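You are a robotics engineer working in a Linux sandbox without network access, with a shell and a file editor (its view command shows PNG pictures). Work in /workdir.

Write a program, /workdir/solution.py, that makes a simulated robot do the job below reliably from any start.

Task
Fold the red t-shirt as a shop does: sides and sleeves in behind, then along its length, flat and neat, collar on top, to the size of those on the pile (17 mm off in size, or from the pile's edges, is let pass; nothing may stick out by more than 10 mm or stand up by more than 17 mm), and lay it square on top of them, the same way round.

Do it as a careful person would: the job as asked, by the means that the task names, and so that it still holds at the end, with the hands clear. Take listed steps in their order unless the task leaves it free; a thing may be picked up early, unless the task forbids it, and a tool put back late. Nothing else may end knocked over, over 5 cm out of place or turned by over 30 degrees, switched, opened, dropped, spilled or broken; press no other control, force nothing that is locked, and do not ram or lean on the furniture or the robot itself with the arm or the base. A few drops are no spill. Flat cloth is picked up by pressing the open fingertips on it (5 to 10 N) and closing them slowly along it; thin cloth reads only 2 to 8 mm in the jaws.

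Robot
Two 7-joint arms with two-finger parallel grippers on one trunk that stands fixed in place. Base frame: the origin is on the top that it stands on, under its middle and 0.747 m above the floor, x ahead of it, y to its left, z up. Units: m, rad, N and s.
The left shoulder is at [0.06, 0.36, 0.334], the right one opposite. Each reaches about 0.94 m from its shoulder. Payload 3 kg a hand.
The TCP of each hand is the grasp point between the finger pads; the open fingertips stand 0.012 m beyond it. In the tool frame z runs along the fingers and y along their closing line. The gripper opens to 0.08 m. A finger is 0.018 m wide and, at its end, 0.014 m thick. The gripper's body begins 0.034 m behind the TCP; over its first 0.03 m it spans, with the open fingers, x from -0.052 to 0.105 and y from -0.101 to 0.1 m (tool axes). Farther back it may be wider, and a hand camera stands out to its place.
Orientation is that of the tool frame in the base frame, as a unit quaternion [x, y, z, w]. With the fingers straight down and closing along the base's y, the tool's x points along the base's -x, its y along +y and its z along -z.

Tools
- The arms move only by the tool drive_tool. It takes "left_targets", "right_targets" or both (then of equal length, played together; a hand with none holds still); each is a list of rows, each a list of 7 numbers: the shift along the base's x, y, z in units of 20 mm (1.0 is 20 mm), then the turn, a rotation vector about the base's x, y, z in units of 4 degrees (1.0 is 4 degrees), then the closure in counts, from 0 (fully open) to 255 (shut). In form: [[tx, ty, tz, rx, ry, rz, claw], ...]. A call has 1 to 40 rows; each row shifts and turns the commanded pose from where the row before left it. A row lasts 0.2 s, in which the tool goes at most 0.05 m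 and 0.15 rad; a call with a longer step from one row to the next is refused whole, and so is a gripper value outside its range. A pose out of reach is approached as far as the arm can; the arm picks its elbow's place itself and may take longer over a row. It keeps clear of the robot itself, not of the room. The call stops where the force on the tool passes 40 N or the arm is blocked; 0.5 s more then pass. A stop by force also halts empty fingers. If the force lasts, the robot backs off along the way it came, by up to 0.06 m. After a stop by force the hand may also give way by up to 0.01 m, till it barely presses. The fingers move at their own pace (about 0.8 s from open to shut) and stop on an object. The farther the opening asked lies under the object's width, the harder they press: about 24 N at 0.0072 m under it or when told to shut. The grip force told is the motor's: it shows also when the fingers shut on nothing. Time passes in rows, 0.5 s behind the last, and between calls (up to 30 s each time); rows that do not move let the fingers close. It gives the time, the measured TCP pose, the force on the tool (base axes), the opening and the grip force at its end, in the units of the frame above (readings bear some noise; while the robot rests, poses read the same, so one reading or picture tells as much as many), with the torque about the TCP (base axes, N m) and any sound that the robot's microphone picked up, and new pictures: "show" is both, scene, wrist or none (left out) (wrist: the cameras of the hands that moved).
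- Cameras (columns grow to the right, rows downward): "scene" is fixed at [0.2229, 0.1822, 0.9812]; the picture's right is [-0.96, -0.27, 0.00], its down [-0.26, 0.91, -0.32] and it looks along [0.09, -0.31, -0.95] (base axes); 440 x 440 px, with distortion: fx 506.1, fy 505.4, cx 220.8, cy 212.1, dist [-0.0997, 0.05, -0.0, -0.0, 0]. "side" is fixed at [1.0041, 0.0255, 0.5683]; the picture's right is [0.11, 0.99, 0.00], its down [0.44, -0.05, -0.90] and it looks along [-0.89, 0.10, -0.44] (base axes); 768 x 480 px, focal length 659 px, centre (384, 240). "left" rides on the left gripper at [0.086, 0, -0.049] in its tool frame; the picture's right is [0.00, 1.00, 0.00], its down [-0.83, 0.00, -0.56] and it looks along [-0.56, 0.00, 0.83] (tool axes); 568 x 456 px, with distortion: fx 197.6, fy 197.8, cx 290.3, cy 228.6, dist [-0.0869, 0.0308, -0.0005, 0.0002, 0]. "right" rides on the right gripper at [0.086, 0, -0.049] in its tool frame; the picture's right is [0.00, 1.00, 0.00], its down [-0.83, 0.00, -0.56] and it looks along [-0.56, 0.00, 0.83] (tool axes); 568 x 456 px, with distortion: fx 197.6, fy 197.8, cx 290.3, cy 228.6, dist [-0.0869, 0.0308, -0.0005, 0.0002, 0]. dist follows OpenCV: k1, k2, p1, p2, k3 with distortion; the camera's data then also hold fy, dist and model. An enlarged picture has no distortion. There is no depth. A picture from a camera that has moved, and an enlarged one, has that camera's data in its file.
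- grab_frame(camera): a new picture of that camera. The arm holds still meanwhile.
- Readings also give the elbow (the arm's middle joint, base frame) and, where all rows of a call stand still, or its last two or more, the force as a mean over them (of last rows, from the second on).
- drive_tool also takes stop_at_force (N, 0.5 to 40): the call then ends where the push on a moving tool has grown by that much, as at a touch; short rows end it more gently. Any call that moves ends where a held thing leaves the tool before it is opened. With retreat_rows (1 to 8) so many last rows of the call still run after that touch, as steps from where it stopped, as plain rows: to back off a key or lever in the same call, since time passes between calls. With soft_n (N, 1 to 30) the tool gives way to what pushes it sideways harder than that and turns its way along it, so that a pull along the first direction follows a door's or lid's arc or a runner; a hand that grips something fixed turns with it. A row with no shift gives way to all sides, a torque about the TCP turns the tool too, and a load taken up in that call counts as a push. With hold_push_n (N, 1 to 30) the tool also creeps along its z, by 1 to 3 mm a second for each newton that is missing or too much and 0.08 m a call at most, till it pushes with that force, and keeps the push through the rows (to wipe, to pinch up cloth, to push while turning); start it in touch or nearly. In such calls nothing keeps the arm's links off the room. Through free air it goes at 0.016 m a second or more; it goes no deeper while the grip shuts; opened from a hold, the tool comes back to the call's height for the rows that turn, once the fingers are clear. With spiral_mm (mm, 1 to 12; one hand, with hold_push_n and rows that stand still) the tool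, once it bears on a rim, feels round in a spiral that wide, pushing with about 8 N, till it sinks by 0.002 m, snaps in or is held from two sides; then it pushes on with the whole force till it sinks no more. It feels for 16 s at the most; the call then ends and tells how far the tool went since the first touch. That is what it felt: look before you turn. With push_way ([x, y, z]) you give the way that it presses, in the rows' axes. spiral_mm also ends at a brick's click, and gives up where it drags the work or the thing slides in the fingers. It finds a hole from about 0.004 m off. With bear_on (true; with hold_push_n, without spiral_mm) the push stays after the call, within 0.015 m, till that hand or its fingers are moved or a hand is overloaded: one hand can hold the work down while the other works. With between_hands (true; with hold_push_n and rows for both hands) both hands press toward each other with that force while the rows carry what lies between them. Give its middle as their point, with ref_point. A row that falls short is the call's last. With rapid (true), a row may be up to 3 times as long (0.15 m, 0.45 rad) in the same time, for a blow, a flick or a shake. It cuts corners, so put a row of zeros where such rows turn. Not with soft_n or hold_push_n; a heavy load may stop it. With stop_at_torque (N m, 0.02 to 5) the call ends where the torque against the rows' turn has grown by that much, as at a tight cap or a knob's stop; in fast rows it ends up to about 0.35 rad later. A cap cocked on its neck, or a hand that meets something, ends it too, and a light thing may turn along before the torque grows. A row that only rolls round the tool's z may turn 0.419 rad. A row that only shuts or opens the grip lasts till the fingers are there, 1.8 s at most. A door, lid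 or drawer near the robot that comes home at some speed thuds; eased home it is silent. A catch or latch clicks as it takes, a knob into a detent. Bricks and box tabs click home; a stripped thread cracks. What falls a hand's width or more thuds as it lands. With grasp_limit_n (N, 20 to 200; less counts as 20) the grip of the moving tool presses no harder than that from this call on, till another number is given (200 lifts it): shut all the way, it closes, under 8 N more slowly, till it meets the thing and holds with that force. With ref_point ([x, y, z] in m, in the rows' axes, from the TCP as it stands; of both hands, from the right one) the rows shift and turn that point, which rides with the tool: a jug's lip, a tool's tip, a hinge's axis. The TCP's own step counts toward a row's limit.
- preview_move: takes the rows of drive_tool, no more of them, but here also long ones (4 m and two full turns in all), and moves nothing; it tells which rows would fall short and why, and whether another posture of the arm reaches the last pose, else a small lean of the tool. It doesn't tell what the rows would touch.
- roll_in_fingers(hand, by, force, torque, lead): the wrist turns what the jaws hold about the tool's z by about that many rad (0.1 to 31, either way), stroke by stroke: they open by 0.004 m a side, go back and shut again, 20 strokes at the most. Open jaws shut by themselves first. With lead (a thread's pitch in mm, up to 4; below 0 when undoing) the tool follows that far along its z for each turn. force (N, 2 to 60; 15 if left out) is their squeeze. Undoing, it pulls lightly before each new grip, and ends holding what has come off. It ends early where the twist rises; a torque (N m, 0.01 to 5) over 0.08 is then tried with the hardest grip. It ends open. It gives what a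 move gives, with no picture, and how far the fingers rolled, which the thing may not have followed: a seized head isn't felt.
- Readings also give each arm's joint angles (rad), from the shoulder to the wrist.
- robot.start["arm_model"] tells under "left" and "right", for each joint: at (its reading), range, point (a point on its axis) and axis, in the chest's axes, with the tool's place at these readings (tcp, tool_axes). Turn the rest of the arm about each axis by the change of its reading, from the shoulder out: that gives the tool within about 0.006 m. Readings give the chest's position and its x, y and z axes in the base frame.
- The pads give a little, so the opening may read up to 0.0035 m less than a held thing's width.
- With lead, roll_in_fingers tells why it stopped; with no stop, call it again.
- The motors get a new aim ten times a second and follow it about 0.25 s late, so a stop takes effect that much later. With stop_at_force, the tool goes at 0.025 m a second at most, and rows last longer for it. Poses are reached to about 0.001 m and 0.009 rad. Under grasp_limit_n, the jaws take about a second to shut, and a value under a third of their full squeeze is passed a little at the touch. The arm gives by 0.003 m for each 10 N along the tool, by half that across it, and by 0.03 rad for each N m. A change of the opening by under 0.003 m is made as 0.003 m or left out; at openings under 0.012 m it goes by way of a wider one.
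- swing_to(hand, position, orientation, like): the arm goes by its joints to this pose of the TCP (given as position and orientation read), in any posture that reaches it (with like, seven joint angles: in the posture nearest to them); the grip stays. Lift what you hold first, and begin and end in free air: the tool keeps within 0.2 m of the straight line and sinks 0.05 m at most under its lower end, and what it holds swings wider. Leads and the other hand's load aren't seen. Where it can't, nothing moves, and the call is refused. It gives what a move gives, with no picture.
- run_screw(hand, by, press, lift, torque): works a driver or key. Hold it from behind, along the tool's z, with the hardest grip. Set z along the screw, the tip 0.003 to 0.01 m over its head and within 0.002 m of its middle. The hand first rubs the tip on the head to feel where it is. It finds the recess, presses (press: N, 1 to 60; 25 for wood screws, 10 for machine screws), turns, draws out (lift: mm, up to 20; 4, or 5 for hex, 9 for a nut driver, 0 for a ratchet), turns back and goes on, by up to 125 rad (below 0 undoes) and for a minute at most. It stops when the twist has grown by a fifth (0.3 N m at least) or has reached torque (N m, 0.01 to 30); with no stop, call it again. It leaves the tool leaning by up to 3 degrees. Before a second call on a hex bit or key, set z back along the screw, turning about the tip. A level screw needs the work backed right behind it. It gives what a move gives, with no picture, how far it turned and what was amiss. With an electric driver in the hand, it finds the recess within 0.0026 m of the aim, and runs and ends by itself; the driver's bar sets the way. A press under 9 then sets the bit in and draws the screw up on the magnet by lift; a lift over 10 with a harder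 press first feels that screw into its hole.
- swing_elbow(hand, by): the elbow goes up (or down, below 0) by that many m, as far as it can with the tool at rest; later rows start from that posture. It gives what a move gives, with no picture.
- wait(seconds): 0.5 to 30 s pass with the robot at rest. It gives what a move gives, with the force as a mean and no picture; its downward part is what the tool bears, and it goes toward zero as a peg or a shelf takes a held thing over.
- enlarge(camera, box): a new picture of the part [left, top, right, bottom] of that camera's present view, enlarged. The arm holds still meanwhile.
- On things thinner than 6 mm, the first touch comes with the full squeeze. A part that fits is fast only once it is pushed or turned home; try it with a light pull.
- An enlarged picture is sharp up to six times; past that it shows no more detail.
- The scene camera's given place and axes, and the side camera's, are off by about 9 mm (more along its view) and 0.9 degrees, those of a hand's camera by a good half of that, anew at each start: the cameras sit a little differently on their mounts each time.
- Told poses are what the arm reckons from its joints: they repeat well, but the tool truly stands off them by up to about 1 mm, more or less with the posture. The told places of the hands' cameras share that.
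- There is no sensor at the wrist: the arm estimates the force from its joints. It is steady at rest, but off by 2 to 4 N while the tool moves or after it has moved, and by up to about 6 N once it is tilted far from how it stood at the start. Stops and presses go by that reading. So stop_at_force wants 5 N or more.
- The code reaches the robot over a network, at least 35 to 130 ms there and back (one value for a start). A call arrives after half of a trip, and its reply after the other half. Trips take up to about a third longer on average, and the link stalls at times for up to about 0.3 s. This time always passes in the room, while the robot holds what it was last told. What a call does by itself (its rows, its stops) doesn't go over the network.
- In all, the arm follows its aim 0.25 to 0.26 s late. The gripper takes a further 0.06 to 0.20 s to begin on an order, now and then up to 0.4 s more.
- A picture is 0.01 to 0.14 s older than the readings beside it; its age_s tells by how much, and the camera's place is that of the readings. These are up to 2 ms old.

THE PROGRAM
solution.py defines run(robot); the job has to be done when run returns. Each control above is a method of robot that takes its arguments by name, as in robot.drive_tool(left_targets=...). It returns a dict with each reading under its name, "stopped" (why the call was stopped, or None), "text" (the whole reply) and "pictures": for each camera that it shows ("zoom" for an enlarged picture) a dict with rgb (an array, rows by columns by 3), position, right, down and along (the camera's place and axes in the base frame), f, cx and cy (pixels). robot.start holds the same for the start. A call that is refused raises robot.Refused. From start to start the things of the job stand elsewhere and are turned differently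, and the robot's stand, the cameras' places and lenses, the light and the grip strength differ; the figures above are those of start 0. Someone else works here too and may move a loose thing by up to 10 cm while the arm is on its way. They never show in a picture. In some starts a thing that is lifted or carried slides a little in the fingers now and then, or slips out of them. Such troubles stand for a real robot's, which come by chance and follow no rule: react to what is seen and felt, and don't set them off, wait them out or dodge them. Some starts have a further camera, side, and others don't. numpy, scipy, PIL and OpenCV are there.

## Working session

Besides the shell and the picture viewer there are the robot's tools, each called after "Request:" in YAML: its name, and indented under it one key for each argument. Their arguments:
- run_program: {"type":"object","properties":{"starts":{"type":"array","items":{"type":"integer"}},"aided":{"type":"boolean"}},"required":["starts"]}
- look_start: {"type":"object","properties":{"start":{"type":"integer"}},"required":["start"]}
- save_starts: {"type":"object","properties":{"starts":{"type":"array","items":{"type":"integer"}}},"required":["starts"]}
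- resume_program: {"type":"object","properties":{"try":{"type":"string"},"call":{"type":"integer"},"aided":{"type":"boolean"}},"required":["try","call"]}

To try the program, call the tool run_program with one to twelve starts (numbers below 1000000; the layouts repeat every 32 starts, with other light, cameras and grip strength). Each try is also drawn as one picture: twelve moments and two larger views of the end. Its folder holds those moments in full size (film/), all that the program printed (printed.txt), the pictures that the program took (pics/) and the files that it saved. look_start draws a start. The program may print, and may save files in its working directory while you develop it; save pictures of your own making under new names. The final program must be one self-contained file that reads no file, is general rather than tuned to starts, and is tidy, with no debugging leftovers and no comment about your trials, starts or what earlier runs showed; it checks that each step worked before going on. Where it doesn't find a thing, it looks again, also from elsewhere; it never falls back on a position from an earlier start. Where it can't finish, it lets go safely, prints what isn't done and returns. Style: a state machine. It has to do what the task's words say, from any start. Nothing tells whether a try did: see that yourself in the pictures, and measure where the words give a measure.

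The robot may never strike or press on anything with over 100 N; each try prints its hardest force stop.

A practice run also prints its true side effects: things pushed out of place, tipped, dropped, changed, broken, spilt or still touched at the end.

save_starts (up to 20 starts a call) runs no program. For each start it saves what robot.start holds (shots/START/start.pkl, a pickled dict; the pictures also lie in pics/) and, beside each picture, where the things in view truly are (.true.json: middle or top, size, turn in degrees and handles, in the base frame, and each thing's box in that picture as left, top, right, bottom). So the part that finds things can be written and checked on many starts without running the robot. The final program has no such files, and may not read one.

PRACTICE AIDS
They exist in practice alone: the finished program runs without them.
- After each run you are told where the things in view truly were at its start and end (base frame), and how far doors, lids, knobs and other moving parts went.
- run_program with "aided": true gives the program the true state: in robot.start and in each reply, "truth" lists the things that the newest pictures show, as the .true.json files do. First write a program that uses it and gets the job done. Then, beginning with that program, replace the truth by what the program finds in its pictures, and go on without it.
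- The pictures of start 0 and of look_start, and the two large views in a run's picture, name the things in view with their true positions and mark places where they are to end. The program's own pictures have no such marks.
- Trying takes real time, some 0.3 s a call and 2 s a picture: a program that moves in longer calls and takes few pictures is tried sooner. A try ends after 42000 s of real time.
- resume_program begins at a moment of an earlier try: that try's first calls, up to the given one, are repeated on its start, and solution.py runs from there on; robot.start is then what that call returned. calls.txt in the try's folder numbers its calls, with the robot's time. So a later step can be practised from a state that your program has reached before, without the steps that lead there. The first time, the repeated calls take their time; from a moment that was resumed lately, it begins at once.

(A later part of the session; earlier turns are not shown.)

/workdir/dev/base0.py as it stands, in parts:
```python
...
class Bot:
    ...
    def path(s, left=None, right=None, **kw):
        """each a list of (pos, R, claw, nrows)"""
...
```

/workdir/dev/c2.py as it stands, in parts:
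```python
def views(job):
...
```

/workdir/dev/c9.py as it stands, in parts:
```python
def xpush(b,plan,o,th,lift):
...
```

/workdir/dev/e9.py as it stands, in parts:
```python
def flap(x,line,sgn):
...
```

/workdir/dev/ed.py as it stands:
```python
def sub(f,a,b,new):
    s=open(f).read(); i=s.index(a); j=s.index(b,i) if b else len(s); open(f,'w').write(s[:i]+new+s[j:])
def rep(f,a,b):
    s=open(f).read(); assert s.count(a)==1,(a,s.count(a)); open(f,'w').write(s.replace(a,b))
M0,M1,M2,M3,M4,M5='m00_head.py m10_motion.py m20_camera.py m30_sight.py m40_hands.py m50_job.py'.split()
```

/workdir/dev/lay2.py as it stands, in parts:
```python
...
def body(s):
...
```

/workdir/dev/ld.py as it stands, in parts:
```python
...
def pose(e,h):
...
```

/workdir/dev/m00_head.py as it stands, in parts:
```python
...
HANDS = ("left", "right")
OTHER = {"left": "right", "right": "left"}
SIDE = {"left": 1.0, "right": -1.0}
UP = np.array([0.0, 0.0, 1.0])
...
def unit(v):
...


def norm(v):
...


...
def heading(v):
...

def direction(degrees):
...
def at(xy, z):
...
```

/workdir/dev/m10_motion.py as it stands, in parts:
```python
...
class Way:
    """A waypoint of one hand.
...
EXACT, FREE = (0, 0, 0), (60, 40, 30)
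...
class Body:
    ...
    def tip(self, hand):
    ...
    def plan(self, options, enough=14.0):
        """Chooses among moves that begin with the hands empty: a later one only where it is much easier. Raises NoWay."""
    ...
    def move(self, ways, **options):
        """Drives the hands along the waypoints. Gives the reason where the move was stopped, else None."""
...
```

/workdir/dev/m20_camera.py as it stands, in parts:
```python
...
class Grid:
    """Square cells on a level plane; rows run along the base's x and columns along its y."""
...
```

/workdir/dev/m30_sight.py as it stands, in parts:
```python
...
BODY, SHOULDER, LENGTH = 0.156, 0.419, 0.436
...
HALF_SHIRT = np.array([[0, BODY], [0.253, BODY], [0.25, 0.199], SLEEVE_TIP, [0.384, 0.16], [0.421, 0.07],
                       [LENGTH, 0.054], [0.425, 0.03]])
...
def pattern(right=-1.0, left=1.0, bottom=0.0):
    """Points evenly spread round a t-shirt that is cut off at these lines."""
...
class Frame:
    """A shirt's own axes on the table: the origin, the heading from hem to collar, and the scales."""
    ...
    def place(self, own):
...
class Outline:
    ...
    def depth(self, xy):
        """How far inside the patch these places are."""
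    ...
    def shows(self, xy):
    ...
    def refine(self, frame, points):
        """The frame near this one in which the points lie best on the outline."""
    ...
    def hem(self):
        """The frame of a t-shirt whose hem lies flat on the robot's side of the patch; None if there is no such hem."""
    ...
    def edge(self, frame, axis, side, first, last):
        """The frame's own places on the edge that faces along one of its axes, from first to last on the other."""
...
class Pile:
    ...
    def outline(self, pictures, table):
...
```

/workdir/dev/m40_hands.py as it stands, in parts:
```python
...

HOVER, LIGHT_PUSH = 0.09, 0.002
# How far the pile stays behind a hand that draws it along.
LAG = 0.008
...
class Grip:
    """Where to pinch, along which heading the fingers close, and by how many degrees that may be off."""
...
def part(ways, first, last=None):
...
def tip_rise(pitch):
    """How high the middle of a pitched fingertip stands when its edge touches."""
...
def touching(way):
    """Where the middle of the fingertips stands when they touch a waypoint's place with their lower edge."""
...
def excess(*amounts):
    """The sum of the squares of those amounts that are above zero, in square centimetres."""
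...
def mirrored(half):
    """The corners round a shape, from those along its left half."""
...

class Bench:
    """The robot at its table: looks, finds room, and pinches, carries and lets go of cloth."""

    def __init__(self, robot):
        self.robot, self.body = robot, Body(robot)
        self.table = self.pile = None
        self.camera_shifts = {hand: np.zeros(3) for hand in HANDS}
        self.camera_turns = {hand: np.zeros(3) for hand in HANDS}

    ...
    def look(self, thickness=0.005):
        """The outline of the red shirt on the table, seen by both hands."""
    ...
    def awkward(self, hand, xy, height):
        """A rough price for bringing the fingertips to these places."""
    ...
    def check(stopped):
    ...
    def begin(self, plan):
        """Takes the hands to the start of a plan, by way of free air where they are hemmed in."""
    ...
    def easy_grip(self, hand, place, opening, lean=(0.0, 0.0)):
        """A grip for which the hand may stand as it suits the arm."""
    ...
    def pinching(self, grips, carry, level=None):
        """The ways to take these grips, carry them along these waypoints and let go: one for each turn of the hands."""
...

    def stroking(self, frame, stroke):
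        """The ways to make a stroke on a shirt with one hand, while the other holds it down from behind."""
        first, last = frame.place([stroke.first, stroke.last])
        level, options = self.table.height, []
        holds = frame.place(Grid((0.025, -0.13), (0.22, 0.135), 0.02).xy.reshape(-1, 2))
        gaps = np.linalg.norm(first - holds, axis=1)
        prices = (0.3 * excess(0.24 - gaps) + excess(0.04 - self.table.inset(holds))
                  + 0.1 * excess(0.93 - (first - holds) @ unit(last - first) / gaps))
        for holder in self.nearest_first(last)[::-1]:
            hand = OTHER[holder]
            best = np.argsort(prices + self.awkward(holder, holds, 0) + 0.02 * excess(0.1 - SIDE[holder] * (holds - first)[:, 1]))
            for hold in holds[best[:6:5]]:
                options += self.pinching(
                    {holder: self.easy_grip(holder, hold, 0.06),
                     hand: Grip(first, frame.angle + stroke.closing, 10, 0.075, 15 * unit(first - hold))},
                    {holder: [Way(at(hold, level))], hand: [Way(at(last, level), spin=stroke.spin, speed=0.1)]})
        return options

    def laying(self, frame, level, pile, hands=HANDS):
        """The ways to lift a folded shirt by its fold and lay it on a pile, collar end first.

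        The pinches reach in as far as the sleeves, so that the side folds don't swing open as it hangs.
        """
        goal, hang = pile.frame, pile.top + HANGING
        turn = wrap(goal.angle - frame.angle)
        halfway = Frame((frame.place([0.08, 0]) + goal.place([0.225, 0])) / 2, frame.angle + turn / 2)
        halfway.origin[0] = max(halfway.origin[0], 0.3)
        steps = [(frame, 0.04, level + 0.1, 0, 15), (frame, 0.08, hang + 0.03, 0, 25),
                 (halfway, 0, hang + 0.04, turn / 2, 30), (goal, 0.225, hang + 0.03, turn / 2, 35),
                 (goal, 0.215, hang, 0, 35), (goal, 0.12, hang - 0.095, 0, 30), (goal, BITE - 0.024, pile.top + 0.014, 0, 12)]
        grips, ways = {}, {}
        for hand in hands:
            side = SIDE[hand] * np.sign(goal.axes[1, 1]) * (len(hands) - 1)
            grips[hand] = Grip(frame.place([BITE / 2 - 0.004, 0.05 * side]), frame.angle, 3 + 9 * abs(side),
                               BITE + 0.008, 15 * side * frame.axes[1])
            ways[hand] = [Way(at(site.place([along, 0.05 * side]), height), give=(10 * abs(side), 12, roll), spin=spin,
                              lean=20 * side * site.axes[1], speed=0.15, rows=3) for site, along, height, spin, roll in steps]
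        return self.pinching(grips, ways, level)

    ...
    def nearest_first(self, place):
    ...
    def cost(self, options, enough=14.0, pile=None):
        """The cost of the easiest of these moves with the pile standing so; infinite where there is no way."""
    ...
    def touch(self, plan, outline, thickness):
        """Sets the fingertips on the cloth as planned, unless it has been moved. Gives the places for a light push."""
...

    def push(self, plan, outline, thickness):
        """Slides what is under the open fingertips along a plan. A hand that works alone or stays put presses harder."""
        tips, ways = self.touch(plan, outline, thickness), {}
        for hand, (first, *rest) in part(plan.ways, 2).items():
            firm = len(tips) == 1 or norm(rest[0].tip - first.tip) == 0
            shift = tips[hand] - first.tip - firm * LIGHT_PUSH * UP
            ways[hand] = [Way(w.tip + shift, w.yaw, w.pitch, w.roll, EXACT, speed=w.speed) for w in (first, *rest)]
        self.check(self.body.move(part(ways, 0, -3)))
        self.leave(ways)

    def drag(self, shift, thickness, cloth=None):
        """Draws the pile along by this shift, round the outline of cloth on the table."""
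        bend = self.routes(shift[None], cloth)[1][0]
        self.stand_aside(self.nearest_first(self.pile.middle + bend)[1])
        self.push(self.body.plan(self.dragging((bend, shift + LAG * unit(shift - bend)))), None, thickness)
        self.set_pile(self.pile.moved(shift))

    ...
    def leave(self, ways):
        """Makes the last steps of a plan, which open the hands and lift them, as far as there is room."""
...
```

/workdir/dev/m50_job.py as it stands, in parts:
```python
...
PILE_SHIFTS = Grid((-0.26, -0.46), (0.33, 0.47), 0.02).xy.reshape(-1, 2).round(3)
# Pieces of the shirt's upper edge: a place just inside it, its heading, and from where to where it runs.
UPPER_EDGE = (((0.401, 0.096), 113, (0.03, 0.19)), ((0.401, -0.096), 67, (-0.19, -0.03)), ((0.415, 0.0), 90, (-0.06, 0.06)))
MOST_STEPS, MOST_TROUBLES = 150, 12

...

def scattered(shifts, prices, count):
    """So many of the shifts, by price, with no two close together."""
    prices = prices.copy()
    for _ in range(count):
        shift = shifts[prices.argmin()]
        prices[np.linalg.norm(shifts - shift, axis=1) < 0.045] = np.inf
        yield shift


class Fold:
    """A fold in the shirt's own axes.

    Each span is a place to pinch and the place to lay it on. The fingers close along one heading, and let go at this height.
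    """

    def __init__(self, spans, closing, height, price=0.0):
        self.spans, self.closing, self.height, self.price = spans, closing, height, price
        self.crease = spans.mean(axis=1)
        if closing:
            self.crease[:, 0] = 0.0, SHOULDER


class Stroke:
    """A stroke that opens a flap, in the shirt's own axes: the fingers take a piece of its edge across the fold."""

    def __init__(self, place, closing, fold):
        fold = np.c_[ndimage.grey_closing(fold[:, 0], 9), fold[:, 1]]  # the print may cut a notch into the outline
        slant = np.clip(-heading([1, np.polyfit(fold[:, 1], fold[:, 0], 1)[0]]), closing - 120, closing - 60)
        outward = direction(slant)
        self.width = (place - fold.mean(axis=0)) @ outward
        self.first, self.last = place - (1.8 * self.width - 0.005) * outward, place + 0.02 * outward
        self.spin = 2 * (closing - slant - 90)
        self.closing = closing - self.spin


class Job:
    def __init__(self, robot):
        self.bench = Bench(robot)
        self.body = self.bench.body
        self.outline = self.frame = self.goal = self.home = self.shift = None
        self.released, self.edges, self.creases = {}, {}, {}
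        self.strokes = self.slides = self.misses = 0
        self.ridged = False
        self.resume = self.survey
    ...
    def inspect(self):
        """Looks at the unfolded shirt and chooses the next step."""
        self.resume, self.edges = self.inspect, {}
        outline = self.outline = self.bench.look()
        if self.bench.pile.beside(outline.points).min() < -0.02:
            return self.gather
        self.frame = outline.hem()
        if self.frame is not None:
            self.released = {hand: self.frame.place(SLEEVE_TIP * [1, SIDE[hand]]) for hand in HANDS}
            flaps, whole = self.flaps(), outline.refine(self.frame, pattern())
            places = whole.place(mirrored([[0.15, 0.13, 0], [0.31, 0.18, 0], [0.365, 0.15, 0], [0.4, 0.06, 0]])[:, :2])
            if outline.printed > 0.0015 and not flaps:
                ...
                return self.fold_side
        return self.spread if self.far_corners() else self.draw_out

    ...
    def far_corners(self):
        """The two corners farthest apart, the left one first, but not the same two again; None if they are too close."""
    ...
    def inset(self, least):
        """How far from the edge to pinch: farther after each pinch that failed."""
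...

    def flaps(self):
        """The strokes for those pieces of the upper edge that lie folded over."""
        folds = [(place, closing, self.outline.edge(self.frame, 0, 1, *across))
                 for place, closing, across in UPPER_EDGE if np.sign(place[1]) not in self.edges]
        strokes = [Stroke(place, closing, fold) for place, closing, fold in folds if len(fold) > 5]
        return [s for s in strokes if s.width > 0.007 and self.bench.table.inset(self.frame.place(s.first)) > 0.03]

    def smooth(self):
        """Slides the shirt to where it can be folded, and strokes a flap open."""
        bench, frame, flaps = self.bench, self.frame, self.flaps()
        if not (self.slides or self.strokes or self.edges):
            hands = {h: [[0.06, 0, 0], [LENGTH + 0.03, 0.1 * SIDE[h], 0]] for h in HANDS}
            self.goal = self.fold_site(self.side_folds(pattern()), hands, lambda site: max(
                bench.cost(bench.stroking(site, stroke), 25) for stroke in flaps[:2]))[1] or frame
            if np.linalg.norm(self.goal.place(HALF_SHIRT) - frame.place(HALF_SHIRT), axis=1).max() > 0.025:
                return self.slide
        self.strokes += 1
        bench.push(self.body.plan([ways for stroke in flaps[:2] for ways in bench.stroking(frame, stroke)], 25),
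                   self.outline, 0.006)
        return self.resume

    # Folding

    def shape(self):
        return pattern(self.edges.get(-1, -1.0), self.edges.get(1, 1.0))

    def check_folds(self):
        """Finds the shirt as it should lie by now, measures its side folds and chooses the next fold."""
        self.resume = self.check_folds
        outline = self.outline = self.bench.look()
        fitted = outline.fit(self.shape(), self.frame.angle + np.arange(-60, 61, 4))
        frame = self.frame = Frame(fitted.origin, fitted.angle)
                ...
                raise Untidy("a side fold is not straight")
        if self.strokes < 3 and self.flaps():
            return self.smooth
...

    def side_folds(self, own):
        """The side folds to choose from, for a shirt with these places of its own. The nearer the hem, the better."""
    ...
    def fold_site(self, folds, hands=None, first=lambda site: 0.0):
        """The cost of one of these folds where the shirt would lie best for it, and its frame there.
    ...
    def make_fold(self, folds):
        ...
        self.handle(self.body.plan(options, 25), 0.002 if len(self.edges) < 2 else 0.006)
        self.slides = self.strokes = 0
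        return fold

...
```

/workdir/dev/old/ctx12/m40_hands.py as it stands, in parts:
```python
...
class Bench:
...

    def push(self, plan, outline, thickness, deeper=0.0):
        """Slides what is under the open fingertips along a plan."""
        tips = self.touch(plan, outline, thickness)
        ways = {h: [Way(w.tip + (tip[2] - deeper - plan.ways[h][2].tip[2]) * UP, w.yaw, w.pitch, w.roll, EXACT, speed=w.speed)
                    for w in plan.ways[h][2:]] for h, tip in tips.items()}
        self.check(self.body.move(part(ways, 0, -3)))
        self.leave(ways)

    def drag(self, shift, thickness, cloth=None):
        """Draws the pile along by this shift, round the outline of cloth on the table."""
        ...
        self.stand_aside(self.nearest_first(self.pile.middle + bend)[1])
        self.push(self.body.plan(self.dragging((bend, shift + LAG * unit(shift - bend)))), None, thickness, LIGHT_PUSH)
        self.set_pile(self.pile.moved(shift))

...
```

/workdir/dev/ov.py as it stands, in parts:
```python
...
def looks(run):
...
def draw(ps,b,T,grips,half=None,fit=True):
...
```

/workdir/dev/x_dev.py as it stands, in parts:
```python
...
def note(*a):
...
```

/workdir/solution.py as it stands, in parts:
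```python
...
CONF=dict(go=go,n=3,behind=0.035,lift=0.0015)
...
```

```bash
cd /workdir/dev; cut -c1-200 ../runs/066_start133/notes.txt | grep -v '^look' | tail -30; python3 ov.py 4 066_start133:0,1,2,3,4,5,6,7
```

```text
#4 look t 164.2 w 2 | l [0.423, 0.198, 0.445] F[0.5, 0.3, -0.5] o0.0198 | r [0.422, -0.2, 0.445] F[-1.5, -0.2, 0.2] o0.0198
      [[0.429, -0.286, -0.003], [0.175, -0.096, -0.003], [0.282, 0.171, 0.003], [0.641, -0.121, 0.017]] [0.425, -0.033, 0.001] 0.72 0.025
[np.float64(0.095449014344364), np.float64(0.09142999216271847), np.float64(0.10571683344037128)]
   plan 0 cost 3.1 r [0.322, -0.179][6, 10]->[0.322, -0.179, -0.004][6, 10, 0] l [0.338, -0.001][37, 22]->[0.476, 0.202, -0.004][78, 22, 11]
STOP 12 stopped in row 1 (left hand): the force on the tool passed its limit at 51 N (the readings are from after the stop); the commanded pose is now the measured one
CRASH Traceback (most recent call last):
  File "solution.py", line 2125, in run
    try: CONF.get('go',Job.run)(job)
         ~~~~~~~~~~~~~~~~~~~~~~^^^^^
  File "solution.py", line 2145, in go
    xpush(b,job.body.plan(b.stroking(f,s),25),o,0.004,CONF['lift'])
    ~~~~~^^^^^^^^^^^^^^^^^^^^^^^^^^^^^^^^^^^^^^^^^^^^^^^^^^^^^^^^^^
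  File "solution.py", line 2131, in xpush
    tips,ways=b.touch(plan,o,th),{}
              ~~~~~~~^^^^^^^^^^^
  File "solution.py", line 1317, in touch
    return self.press({h: w[2] for h, w in plan.ways.items()}, thickness)
           ~~~~~~~~~~^^^^^^^^^^^^^^^^^^^^^^^^^^^^^^^^^^^^^^^^^^^^^^^^^^^^
  File "solution.py", line 1309, in press
    self.check(body.move(steps))
    ~~~~~~~~~~^^^^^^^^^^^^^^^^^^
  File "solution.py", line 1140, in check
    raise Trouble(f"a move was stopped: {stopped}")
<run_path>.Trouble: a move was stopped: stopped in row 1 (left hand): the force on the tool passed its limit at 51 N (the readings are from after the stop); the commanded pose is now the measured one
```

View /workdir/v/a.png

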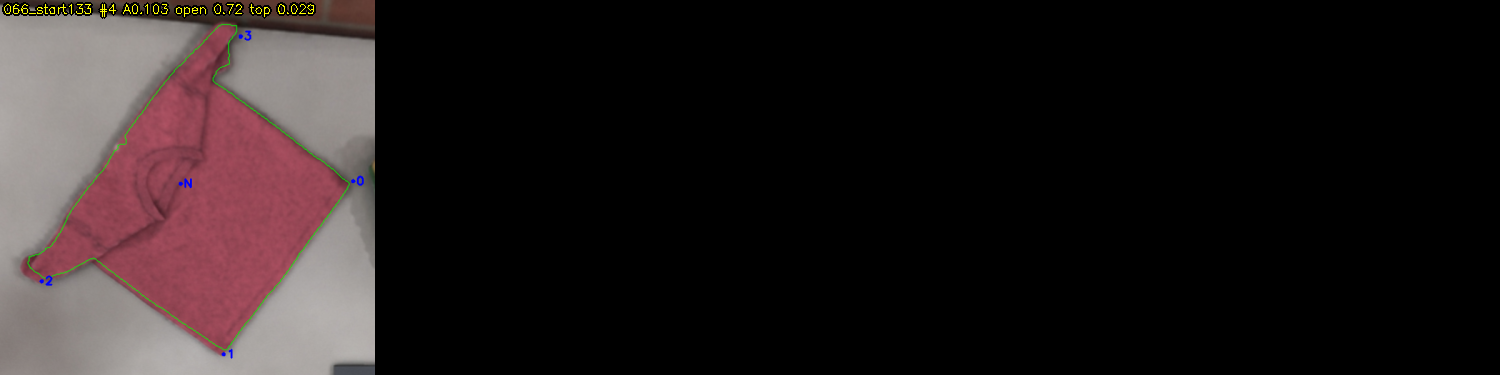

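```bash
cd /workdir/dev; cat > e_.py <<'E'
from ed import *
rep(M4,"hand: Grip(first, frame.angle + stroke.closing, 10, 0.075, 15 * unit(first - hold))},","hand: Grip(first, closing, 10, 0.075, 5 * direction(closing - 90))},")
rep(M4,'''        level, options = self.table.height, []
        holds''','''        level, closing, options = self.table.height, frame.angle + stroke.closing, []
        holds''')
E
python3 e_.py; cat > r.sh <<'E'
# r.sh : notes and looks of the newest try
d=$(ls -d /workdir/runs/*_start* | tail -1); cut -c1-200 $d/notes.txt | grep -v 'look t\|^      \[\[\|File "\|~~~' | tail -${1:-25}; cd /workdir/dev; python3 ov.py ${2:-4} $(basename $d):${3:-0,1,2,3,4,5,6,7}
E
python3 mk.py "go=go,n=3,behind=0.035,lift=0.0015" 064_start133 127 c9.py
```

```text
resume 064_start133 at call 127 smooth
```

Request:
resume_program:
  try: "064_start133"
  call: 127
  aided: true

```text
start 133: the program crashed; ended at 183 s after 20 calls; force stops 0; side effects: tee pile was pushed out of place; picture: runs/067_start133/film.png
truly, at the start (base frame, m): red t-shirt middle [0.187, 0.141, 0.017], its own corners (two of the hem, then the upper outer ends) [[0.14, 0.112, -0.002], [0.19, 0.147, -0.003], [0.227, 0.084, -0.004], [0.129, 0.25, -0.003]], the middle of its top edge [0.228, 0.182, -0.003], 22% lying open; folded blue t-shirt middle [0.189, -0.14, 0.047], turned -74.0 degrees; folded yellow t-shirt middle [0.199, -0.142, 0.026], turned -73.0 degrees; folded green t-shirt middle [0.193, -0.136, 0.005], turned -76.0 degrees
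truly, at the end (base frame, m): red t-shirt middle [0.436, -0.008, 0.0], its own corners (two of the hem, then the upper outer ends) [[0.43, -0.285, -0.003], [0.193, -0.087, 0.008], [0.341, 0.229, 0.009], [0.606, -0.115, 0.005]], the middle of its top edge [0.526, 0.118, 0.021], 85% lying open
Traceback (most recent call last):
  File "solution.py", line 2125, in run
    try: CONF.get('go',Job.run)(job)
         ~~~~~~~~~~~~~~~~~~~~~~^^^^^
  File "solution.py", line 2145, in go
    xpush(b,job.body.plan(b.stroking(f,s),25),o,0.004,CONF['lift'])
            ~~~~~~~~~~~~~^^^^^^^^^^^^^^^^^^^^
  File "solution.py", line 424, in plan
    raise why
  File "solution.py", line 413, in plan
    start = self.foresee({h: w[:1] for h, w in settled.items()}, start)
  File "solution.py", line 398, in foresee
    stances = self.rows(ways, start)
  File "solution.py", line 385, in rows
    raise NoWay(f"not enough {kind} for the {hand} arm near {np.round(place, 2)}")
<run_path>.NoWay: not enough room for the other arm near [ 0.27 -0.1   0.09]
```

```bash
sh /workdir/dev/r.sh
```

```text
[np.float64(0.095449014344364), np.float64(0.09142999216271847), np.float64(0.10571683344037128)]
   plan 0 cost 3.5 r [0.322, -0.179][69, 10]->[0.322, -0.179, -0.004][69, 10, 0] l [0.338, -0.001][30, 17]->[0.476, 0.202, -0.004][70, 17, 0]
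touch right z0.0025 F[-0.7, -0.7, 3.4] left z0.0028 F[1.2, 1.6, 2.7]
end right z0.0025 F[2.7, 0.6, 3.9] left z0.0027 F[-0.6, 0.0, 0.1]
[np.float64(0.0616379448541552), np.float64(0.03740772656793368)]
CRASH Traceback (most recent call last):
    try: CONF.get('go',Job.run)(job)
    xpush(b,job.body.plan(b.stroking(f,s),25),o,0.004,CONF['lift'])
    raise why
    start = self.foresee({h: w[:1] for h, w in settled.items()}, start)
    stances = self.rows(ways, start)
    raise NoWay(f"not enough {kind} for the {hand} arm near {np.round(place, 2)}")
<run_path>.NoWay: not enough room for the other arm near [ 0.27 -0.1   0.09]
```

View /workdir/v/a.png

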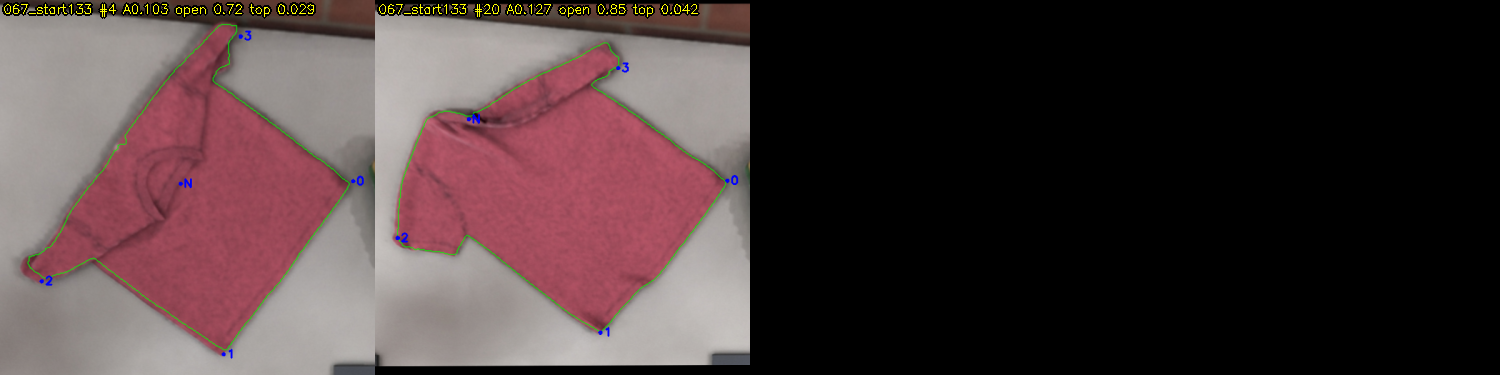

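```bash
cd /workdir/dev; cat >> c9.py <<'E'
def go2(job):
    b=job.bench
    for i,(a,z) in enumerate(CONF['lines']):
        o=job.outline=b.look(); f=job.frame=o.hem(); rep(job.body,'look')
        s=object.__new__(Stroke); s.first=np.array(a); s.last=np.array(z); s.closing=heading(s.last-s.first)+90; s.spin=0
        xpush(b,job.body.plan(b.stroking(f,s),25),o,0.004,CONF['lift'])
    b.look(); rep(job.body,'end')
E
python3 mk.py "go=go2,lines=[((.16,0),(.45,0)),((.25,-.06),(.43,-.09)),((.25,.07),(.44,.11))],lift=0.0015" 064_start133 127 c9.py
```

```text
resume 064_start133 at call 127 smooth
```

Request:
resume_program:
  try: "064_start133"
  call: 127
  aided: true

```text
start 133: the program crashed; ended at 186 s after 20 calls; force stops 0; side effects: tee pile was pushed out of place; picture: runs/068_start133/film.png
truly, at the start (base frame, m): red t-shirt middle [0.187, 0.141, 0.017], its own corners (two of the hem, then the upper outer ends) [[0.14, 0.112, -0.002], [0.19, 0.147, -0.003], [0.227, 0.084, -0.004], [0.129, 0.25, -0.003]], the middle of its top edge [0.228, 0.182, -0.003], 22% lying open; folded blue t-shirt middle [0.189, -0.14, 0.047], turned -74.0 degrees; folded yellow t-shirt middle [0.199, -0.142, 0.026], turned -73.0 degrees; folded green t-shirt middle [0.193, -0.136, 0.005], turned -76.0 degrees
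truly, at the end (base frame, m): red t-shirt middle [0.472, 0.022, -0.001], its own corners (two of the hem, then the upper outer ends) [[0.439, -0.254, 0.007], [0.243, -0.043, 0.01], [0.377, 0.265, 0.008], [0.674, -0.084, 0.024]], the middle of its top edge [0.6, 0.162, -0.003], 89% lying open
Traceback (most recent call last):
  File "solution.py", line 2125, in run
    try: CONF.get('go',Job.run)(job)
         ~~~~~~~~~~~~~~~~~~~~~~^^^^^
  File "solution.py", line 2152, in go2
    xpush(b,job.body.plan(b.stroking(f,s),25),o,0.004,CONF['lift'])
            ~~~~~~~~~~~~~^^^^^^^^^^^^^^^^^^^^
  File "solution.py", line 424, in plan
    raise why
  File "solution.py", line 413, in plan
    start = self.foresee({h: w[:1] for h, w in settled.items()}, start)
  File "solution.py", line 398, in foresee
    stances = self.rows(ways, start)
  File "solution.py", line 385, in rows
    raise NoWay(f"not enough {kind} for the {hand} arm near {np.round(place, 2)}")
<run_path>.NoWay: not enough room for the other arm near [ 0.34 -0.07  0.09]
```

```bash
sh /workdir/dev/r.sh
```

```text
   plan 0 cost 6.3 r [0.37, -0.215][61, 1]->[0.37, -0.215, -0.004][61, 1, 0] l [0.396, -0.065][-136, -3]->[0.571, 0.166, -0.004][-136, -3, 0]
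touch right z0.0027 F[-1.1, -1.3, 4.0] left z0.0022 F[-1.1, 1.0, 5.6]
end right z0.0026 F[0.1, 1.2, 4.8] left z0.0024 F[-1.0, -3.6, 2.4]
CRASH Traceback (most recent call last):
    try: CONF.get('go',Job.run)(job)
    xpush(b,job.body.plan(b.stroking(f,s),25),o,0.004,CONF['lift'])
    raise why
    start = self.foresee({h: w[:1] for h, w in settled.items()}, start)
    stances = self.rows(ways, start)
    raise NoWay(f"not enough {kind} for the {hand} arm near {np.round(place, 2)}")
<run_path>.NoWay: not enough room for the other arm near [ 0.34 -0.07  0.09]
```

View /workdir/v/a.png

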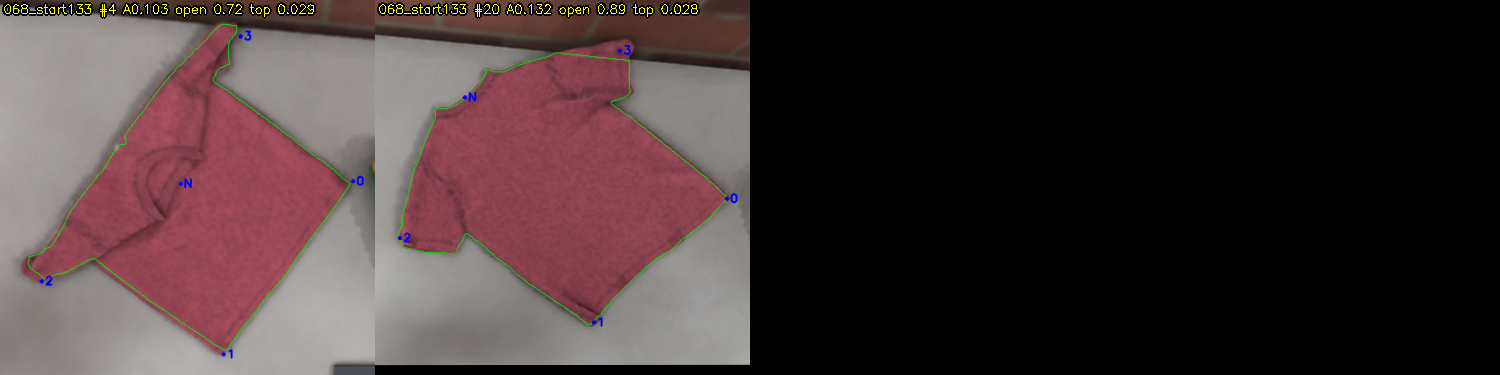

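```bash
cd /workdir/dev; python3 mk.py "go=go2,lines=[((.16,0),(.445,0))],lift=0.003" 064_start133 127 c9.py
```

```text
resume 064_start133 at call 127 smooth
```

Request:
resume_program:
  try: "064_start133"
  call: 127
  aided: true

```text
start 133: the program ran to its end; ended at 185 s after 19 calls; force stops 0; side effects: tee pile was pushed out of place; picture: runs/069_start133/film.png
truly, at the start (base frame, m): red t-shirt middle [0.187, 0.141, 0.017], its own corners (two of the hem, then the upper outer ends) [[0.14, 0.112, -0.002], [0.19, 0.147, -0.003], [0.227, 0.084, -0.004], [0.129, 0.25, -0.003]], the middle of its top edge [0.228, 0.182, -0.003], 22% lying open; folded blue t-shirt middle [0.189, -0.14, 0.047], turned -74.0 degrees; folded yellow t-shirt middle [0.199, -0.142, 0.026], turned -73.0 degrees; folded green t-shirt middle [0.193, -0.136, 0.005], turned -76.0 degrees
truly, at the end (base frame, m): red t-shirt middle [0.446, -0.004, -0.001], its own corners (two of the hem, then the upper outer ends) [[0.428, -0.286, -0.003], [0.207, -0.088, 0.008], [0.337, 0.228, 0.01], [0.628, -0.09, 0.016]], the middle of its top edge [0.571, 0.15, -0.003], 92% lying open
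```

```bash
cd /workdir/dev; python3 mk.py "go=go2,lines=[((.16,0),(.445,0))],lift=0.0045" 064_start133 127 c9.py
```

```text
resume 064_start133 at call 127 smooth
```

Request:
resume_program:
  try: "064_start133"
  call: 127
  aided: true

```text
start 133: the program ran to its end; ended at 185 s after 19 calls; force stops 0; side effects: tee pile was pushed out of place; picture: runs/070_start133/film.png
truly, at the start (base frame, m): red t-shirt middle [0.187, 0.141, 0.017], its own corners (two of the hem, then the upper outer ends) [[0.14, 0.112, -0.002], [0.19, 0.147, -0.003], [0.227, 0.084, -0.004], [0.129, 0.25, -0.003]], the middle of its top edge [0.228, 0.182, -0.003], 22% lying open; folded blue t-shirt middle [0.189, -0.14, 0.047], turned -74.0 degrees; folded yellow t-shirt middle [0.199, -0.142, 0.026], turned -73.0 degrees; folded green t-shirt middle [0.193, -0.136, 0.005], turned -76.0 degrees
truly, at the end (base frame, m): red t-shirt middle [0.441, -0.006, -0.001], its own corners (two of the hem, then the upper outer ends) [[0.43, -0.285, -0.003], [0.194, -0.094, 0.008], [0.324, 0.217, 0.013], [0.675, -0.075, 0.027]], the middle of its top edge [0.561, 0.152, -0.003], 95% lying open
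```

```bash
cd /workdir/dev; grep -h '^touch\|^end' ../runs/069_start133/notes.txt ../runs/070_start133/notes.txt; python3 ov.py 4 069_start133:0,1 070_start133:1
```

```text
touch right z0.0026 F[-0.6, -1.0, 3.4] left z0.0026 F[-0.9, 0.6, 3.7]
end right z0.0025 F[0.3, 0.8, 4.6] left z0.0033 F[0.4, -0.6, -1.0]
touch right z0.0027 F[0.0, -0.5, 2.1] left z0.0024 F[0.1, 0.4, 4.3]
end right z0.0025 F[-1.9, -1.8, 4.0] left z0.0046 F[0.6, -0.5, -1.5]
```

View /workdir/v/a.png

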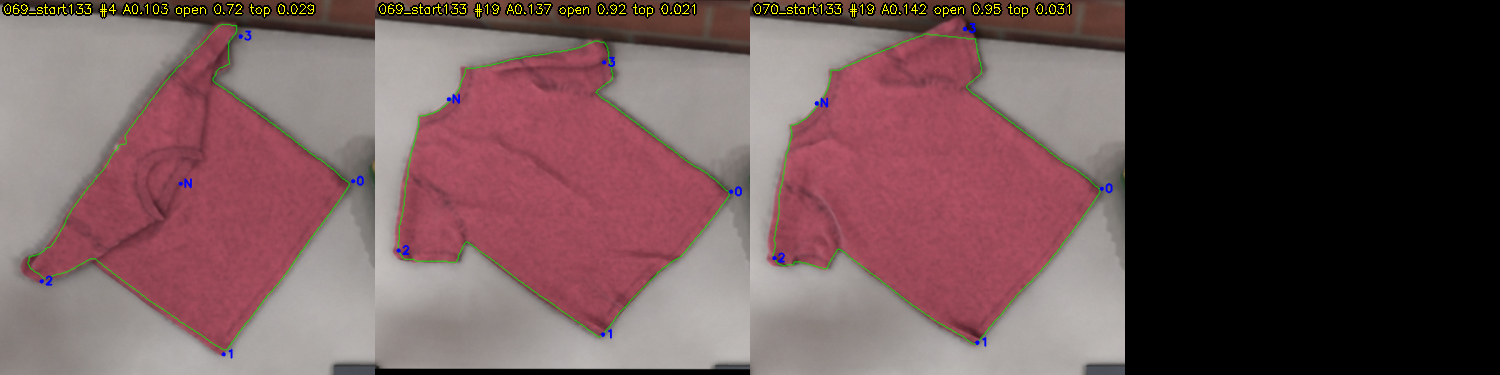

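```bash
cd /workdir/dev; cat >> c9.py <<'E'
def go3(job):
    b=job.bench
    for i,(a,z) in enumerate(CONF['lines']):
        o=job.outline=b.look(); f=job.frame=o.hem(); rep(job.body,'look')
        first,last=f.place([a,z]); lv=b.table.height+CONF['z']
        P=job.body.plan([w for h in b.nearest_first(last) for w in b.pinching({h:Grip(first,heading(last-first)+90,10,0.075)},{h:[Way(at(last,lv),speed=CONF.get('v',0.1))]},lv)],25)
        b.begin(P); (h,ws),=P.ways.items()
        for w in ws[2:4]: w.tip=touching(w)
        ws[2].speed=0.05
        b.check(job.body.move({h:ws[1:4]})); note('end',f"{h} z{b.body.tip(h)[2]-b.table.height-tip_rise(b.body.now[h].pose[4]):.4f} F{b.body.last[h+'_ft_force']}")
        b.check(job.body.move({h:ws[-2:]}))
    b.look(); rep(job.body,'end')
E
python3 mk.py "go=go3,lines=[((.15,0),(.445,0))],z=0.0045" 064_start133 127 c9.py
```

```text
resume 064_start133 at call 127 smooth
```

Request:
resume_program:
  try: "064_start133"
  call: 127
  aided: true

```text
start 133: the program ran to its end; ended at 179 s after 12 calls; force stops 0; side effects: tee pile was pushed out of place; picture: runs/071_start133/film.png
truly, at the start (base frame, m): red t-shirt middle [0.187, 0.141, 0.017], its own corners (two of the hem, then the upper outer ends) [[0.14, 0.112, -0.002], [0.19, 0.147, -0.003], [0.227, 0.084, -0.004], [0.129, 0.25, -0.003]], the middle of its top edge [0.228, 0.182, -0.003], 22% lying open; folded blue t-shirt middle [0.189, -0.14, 0.047], turned -74.0 degrees; folded yellow t-shirt middle [0.199, -0.142, 0.026], turned -73.0 degrees; folded green t-shirt middle [0.193, -0.136, 0.005], turned -76.0 degrees
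truly, at the end (base frame, m): red t-shirt middle [0.571, 0.171, 0.004], its own corners (two of the hem, then the upper outer ends) [[0.57, -0.066, -0.003], [0.34, 0.152, -0.001], [0.496, 0.403, 0.005], [0.648, 0.001, 0.013]], the middle of its top edge [0.583, 0.179, 0.01], 61% lying open
```

```bash
cd /workdir/dev; python3 mk.py "go=go2,lines=[((.16,0),(.445,0))],lift=0.007" 064_start133 127 c9.py
```

```text
resume 064_start133 at call 127 smooth
```

Request:
resume_program:
  try: "064_start133"
  call: 127
  aided: true

```text
start 133: the program ran to its end; ended at 185 s after 19 calls; force stops 0; side effects: tee pile was pushed out of place; picture: runs/072_start133/film.png
truly, at the start (base frame, m): red t-shirt middle [0.187, 0.141, 0.017], its own corners (two of the hem, then the upper outer ends) [[0.14, 0.112, -0.002], [0.19, 0.147, -0.003], [0.227, 0.084, -0.004], [0.129, 0.25, -0.003]], the middle of its top edge [0.228, 0.182, -0.003], 22% lying open; folded blue t-shirt middle [0.189, -0.14, 0.047], turned -74.0 degrees; folded yellow t-shirt middle [0.199, -0.142, 0.026], turned -73.0 degrees; folded green t-shirt middle [0.193, -0.136, 0.005], turned -76.0 degrees
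truly, at the end (base frame, m): red t-shirt middle [0.441, -0.007, -0.001], its own corners (two of the hem, then the upper outer ends) [[0.429, -0.285, -0.003], [0.18, -0.086, 0.0], [0.332, 0.226, 0.009], [0.641, -0.093, 0.018]], the middle of its top edge [0.553, 0.146, 0.003], 93% lying open
```

```bash
cd /workdir/dev; grep -h '^touch\|^end' ../runs/071_start133/notes.txt ../runs/072_start133/notes.txt; python3 ov.py 4 071_start133:0,1 072_start133:1
```

```text
end left z0.0048 F[-1.3, -1.3, -0.6]
touch right z0.0026 F[-0.4, -0.7, 2.6] left z0.0025 F[0.1, 0.2, 4.1]
end right z0.0026 F[-0.5, -0.8, 2.7] left z0.0079 F[0.0, -2.0, -0.5]
```

View /workdir/v/a.png

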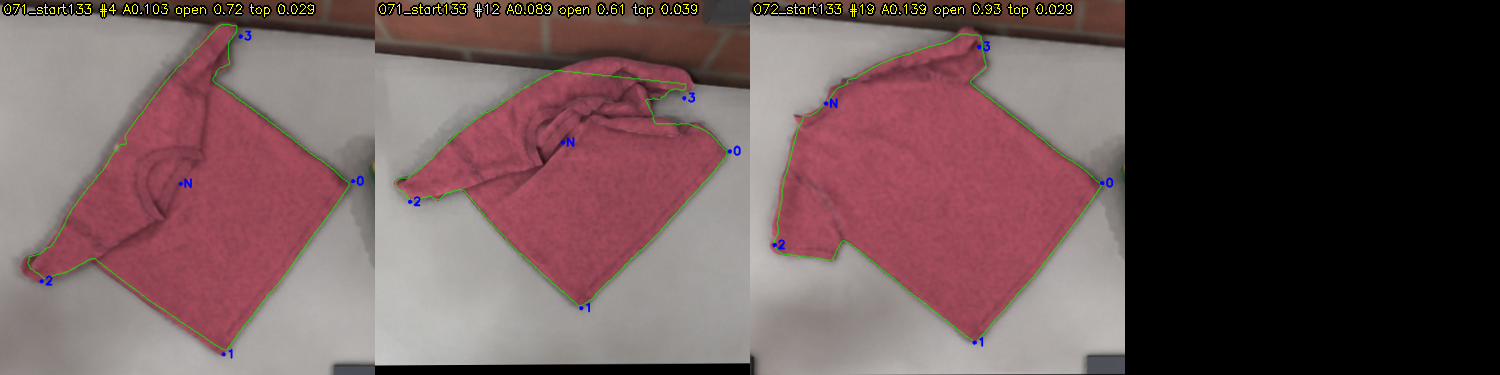

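```bash
cd /workdir/dev
cat > e_.py <<'E'
from ed import *
sub(M5,"def scattered(","class Fold:","")
rep(M4,'''class Bench:''','''def scattered(places, prices, count):
    """So many of the places, by price, with no two close together."""
    prices = prices.copy()
    for _ in range(count):
        place = places[prices.argmin()]
        prices[np.linalg.norm(places - place, axis=1) < 0.045] = np.inf
        yield place


class Bench:''')
sub(M4,"    def stroking(","    def laying(",'''    def stroking(self, frame, stroke):
        """The ways to stroke a shirt from one place of its own to another, while the other hand holds it down from behind."""
        first, last = frame.place(stroke)
        level, along, options = self.table.height, unit(last - first), []
        holds = frame.place(Grid((0.025, -0.11), (0.22, 0.115), 0.02).xy.reshape(-1, 2))
        gaps = np.linalg.norm(first - holds, axis=1) + 1e-6
        prices = (0.3 * excess(0.24 - gaps) + 0.1 * excess(0.93 - (first - holds) @ along / gaps)
                  + excess(0.04 - self.table.inset(holds)))
        for hand in self.nearest_first(last):
            holder = OTHER[hand]
            crossed = 0.02 * excess(0.1 - SIDE[holder] * (holds - first)[:, 1])
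            for hold in scattered(holds, prices + crossed + self.awkward(holder, holds, 0), 2):
                options += self.pinching(
                    {holder: self.easy_grip(holder, hold, 0.05), hand: Grip(first, heading(along) + 90, 12, 0.075, 5 * along)},
                    {holder: [Way(at(hold, level))],
                     hand: [Way(at(place, level + SKIM), speed=0.1) for place in (first, last)]})
        return options

''')
rep(M4,"{holder: [Way(at(hold, level))],\n","{holder: [Way(at(hold, level))] * 2,\n")
rep(M4,"HOVER, LIGHT_PUSH = 0.09, 0.002\n","# Heights of the fingertips: on the way to cloth, under its surface for a light push, and above that push to skim it.\nHOVER, LIGHT_PUSH, SKIM = 0.09, 0.002, 0.005\n")
sub(M4,"    def push(","    def drag(",'''    def push(self, plan, outline, thickness, deeper=0.0):
        """Sets the open fingertips on cloth and takes them along a plan from that height."""
        tips = self.touch(plan, outline, thickness)
        ways = {h: [Way(w.tip + tip - plan.ways[h][2].tip - deeper * UP, w.yaw, w.pitch, w.roll, EXACT, speed=w.speed)
                    for w in plan.ways[h][2:]] for h, tip in tips.items()}
        self.check(self.body.move(part(ways, 0, -3)))
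        self.leave(ways)

''')
rep(M4,"unit(shift - bend)))), None, thickness)","unit(shift - bend)))), None, thickness, LIGHT_PUSH)")
sub(M5,"class Stroke:","class Job:","")
sub(M5,"# Pieces of the shirt's upper edge","MOST_STEPS, MOST","")
rep(M5,"MOST_STEPS, MOST_TROUBLES = 150, 12","MOST_STEPS, MOST_TROUBLES, MOST_STROKES = 200, 12, 4")
sub(M5,"            flaps, whole = self.flaps()","        return self.spread if self.far_corners()",'''            whole, flaps = outline.refine(self.frame, pattern()), self.flaps()
            places = whole.place(mirrored([[0.15, 0.13, 0], [0.31, 0.18, 0], [0.35, 0.15, 0], [0.39, 0.06, 0]])[:, :2])
            if outline.printed > 0.0025:
                return self.turn_round
            # A flap that two strokes have left as wide as it was lies underneath.
            if not self.strokes or flaps and self.strokes < (2 if min(flaps.values()) > 0.08 else MOST_STROKES):
                return self.smooth
            if ((outline.depth(places) > 0) | ~outline.shows(places)).all() and whole.scale.min() > 0.92:
                self.frame = Frame(whole.origin, whole.angle)
                return self.fold_side
''')
sub(M5,"    def flaps(self):","    # Folding\n",'''    def flaps(self):
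        """How much of the upper edge lies folded over, at the collar (0) and at the shoulders (1 and -1)."""
        widths = {}
        for side in (0, 1, -1):
            along, across = self.outline.edge(self.frame, 0, 1, 0.11 * side - 0.06, 0.11 * side + 0.06).T
            if len(along) > 4 and side not in self.edges:
                widths[side] = np.median(np.interp(np.abs(across), *HALF_SHIRT[:2:-1, ::-1].T) - along)
        return {side: width for side, width in widths.items() if width > 0.02}

    def smooth(self):
        """Slides the shirt to where it can be folded, and strokes open its upper edge, which lands folded over."""
        bench, frame, fresh = self.bench, self.frame, not (self.strokes or self.edges)
        flaps = {0: self.flaps().get(0, 0.11)} if fresh else self.flaps()
        strokes = [[0.428 - 0.018 * abs(side), 0.1 * side] + np.outer([-min(2 * width + 0.035, 0.275), 0.025], direction(15 * side))
                   for side, width in sorted(flaps.items(), key=lambda flap: 0.02 * abs(flap[0]) - flap[1])]
        if fresh and not self.slides:
            hands = {h: [[0.06, 0, 0], [LENGTH + 0.04, 0, 0]] for h in HANDS}
            self.goal = self.fold_site(self.side_folds(pattern()), hands,
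                                       lambda site: bench.cost(bench.stroking(site, strokes[0]), 25))[1] or frame
            if np.linalg.norm(self.goal.place(HALF_SHIRT) - frame.place(HALF_SHIRT), axis=1).max() > 0.025:
                return self.slide
        self.strokes += 1
        try:
            plan = self.body.plan([ways for stroke in strokes for ways in bench.stroking(frame, stroke)], 40)
        except NoWay:
            self.strokes = MOST_STROKES
        else:
            bench.push(plan, self.outline, 0.004 + 0.004 * len(self.edges))
        return self.resume

''')
rep(M5,"if self.strokes < 3 and self.flaps():","if self.strokes < MOST_STROKES and self.flaps():")
rep(M5,"        self.slides = self.strokes = 0\n        return fold","        self.slides, self.strokes = 0, MOST_STROKES - 2\n        return fold")
E
python3 e_.py; python3 mk.py "go=go,most=dict(make_room=1,inspect=13,recover=4)" c2.py; cat some.sh; python3 - <<'E'
from ov import *
import glob,os
for d in sorted(glob.glob('/workdir/runs/06[124]_start*')):
    run=os.path.basename(d); out=[]
    for n,ps,b,T,_ in looks(run)[2:8]:
        im,o=draw(ps,b,T,[]); f=o.hem()
        if f is not None or o.printed>0.001: out.append(f"{n}:{'H' if f else ''}{o.printed*1e4:.0f}")
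    print(run,*out)
E
```

```text
cd /workdir/dev; export OMP_NUM_THREADS=1 OPENBLAS_NUM_THREADS=1
echo "$@" | tr ' ' '\n' | xargs -P2 -n1 python3 world.py | sort -n | sed 's/draw_out/draw/g;s/fold_//g' | cut -c1-260; python3 lays.py "$@"
061_start101 114:41 132:H0 147:H0
061_start103 93:29 110:H0 126:H0
061_start105
061_start112 55:14 91:H0 105:H0
061_start96
061_start98 53:18 71:H25 85:H0 129:H0 144:H0
062_start101 113:33 131:H0 145:H0
062_start105 54:27 72:H7 87:H0
062_start107 54:24 71:H7 86:H0 100:H0 115:H0
062_start110 55:34 71:H15 87:H0 112:H0 127:H0 141:H0
062_start111 73:H0 88:H0 102:H0 116:H0
062_start96 72:37 92:H0 107:H0
064_start128 55:12 73:40 91:H0 104:H0 120:H0 136:H0
064_start130 72:41 90:H0 103:H0 119:H0 136:H0
064_start133 118:H0 131:H0 147:H0
064_start137 54:22 72:H0 88:H0 101:H0 117:H0 132:H0
064_start139 71:40 89:H0 103:H0 119:H0 135:H0
064_start143 55:24 72:H0 87:H0 100:H0 117:H0 135:H0
```

```bash
cd /workdir/dev; sed -i 's/if outline.printed > 0.0025:/if outline.printed > (0.0015 if self.strokes else 0.0032):/' m50_job.py; python3 mk.py "go=go,most=dict(make_room=1,inspect=13,recover=4)" c2.py; grep -n "smooth\|strok" world.py; timeout 550 sh some.sh 0 11 | cut -c1-300
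```

```text
36:        elif st=='smooth': W['poly']=j.frame.place(S.pattern())
73:    for i,(p,a,e,st) in enumerate(shots): cv2.polylines(im.rgb,[np.int32(im.project(p))],1,{'g':(0,0,0),'d':(255,255,0),'s':(0,160,0),'l':(255,0,0),'f':(0,0,255)}.get(dict(slide='x',smooth='l').get(st,st[0]),(255,0,255)),2)
0 draw 1 spread 4 smooth 5 12 slide (-10) 1 1 smooth 11 side 5 5 side 5 5 length x 20 slide (-54) 1 1 length 21 21 35/2s carry 35/2s pat
11 draw 1 spread 26/9s smooth 3 20 slide (10) 1 1 smooth 20 side 4 4 side x 25 slide (72) 2 2 side 25 25 length x 37 25 slide (-18) 1 1 length 25 25 70 57 x 20 slide (-70) 3 3 19 fetch_pile [0.16, -0.28] 1 19 carry 19 pat return_pile 2
```

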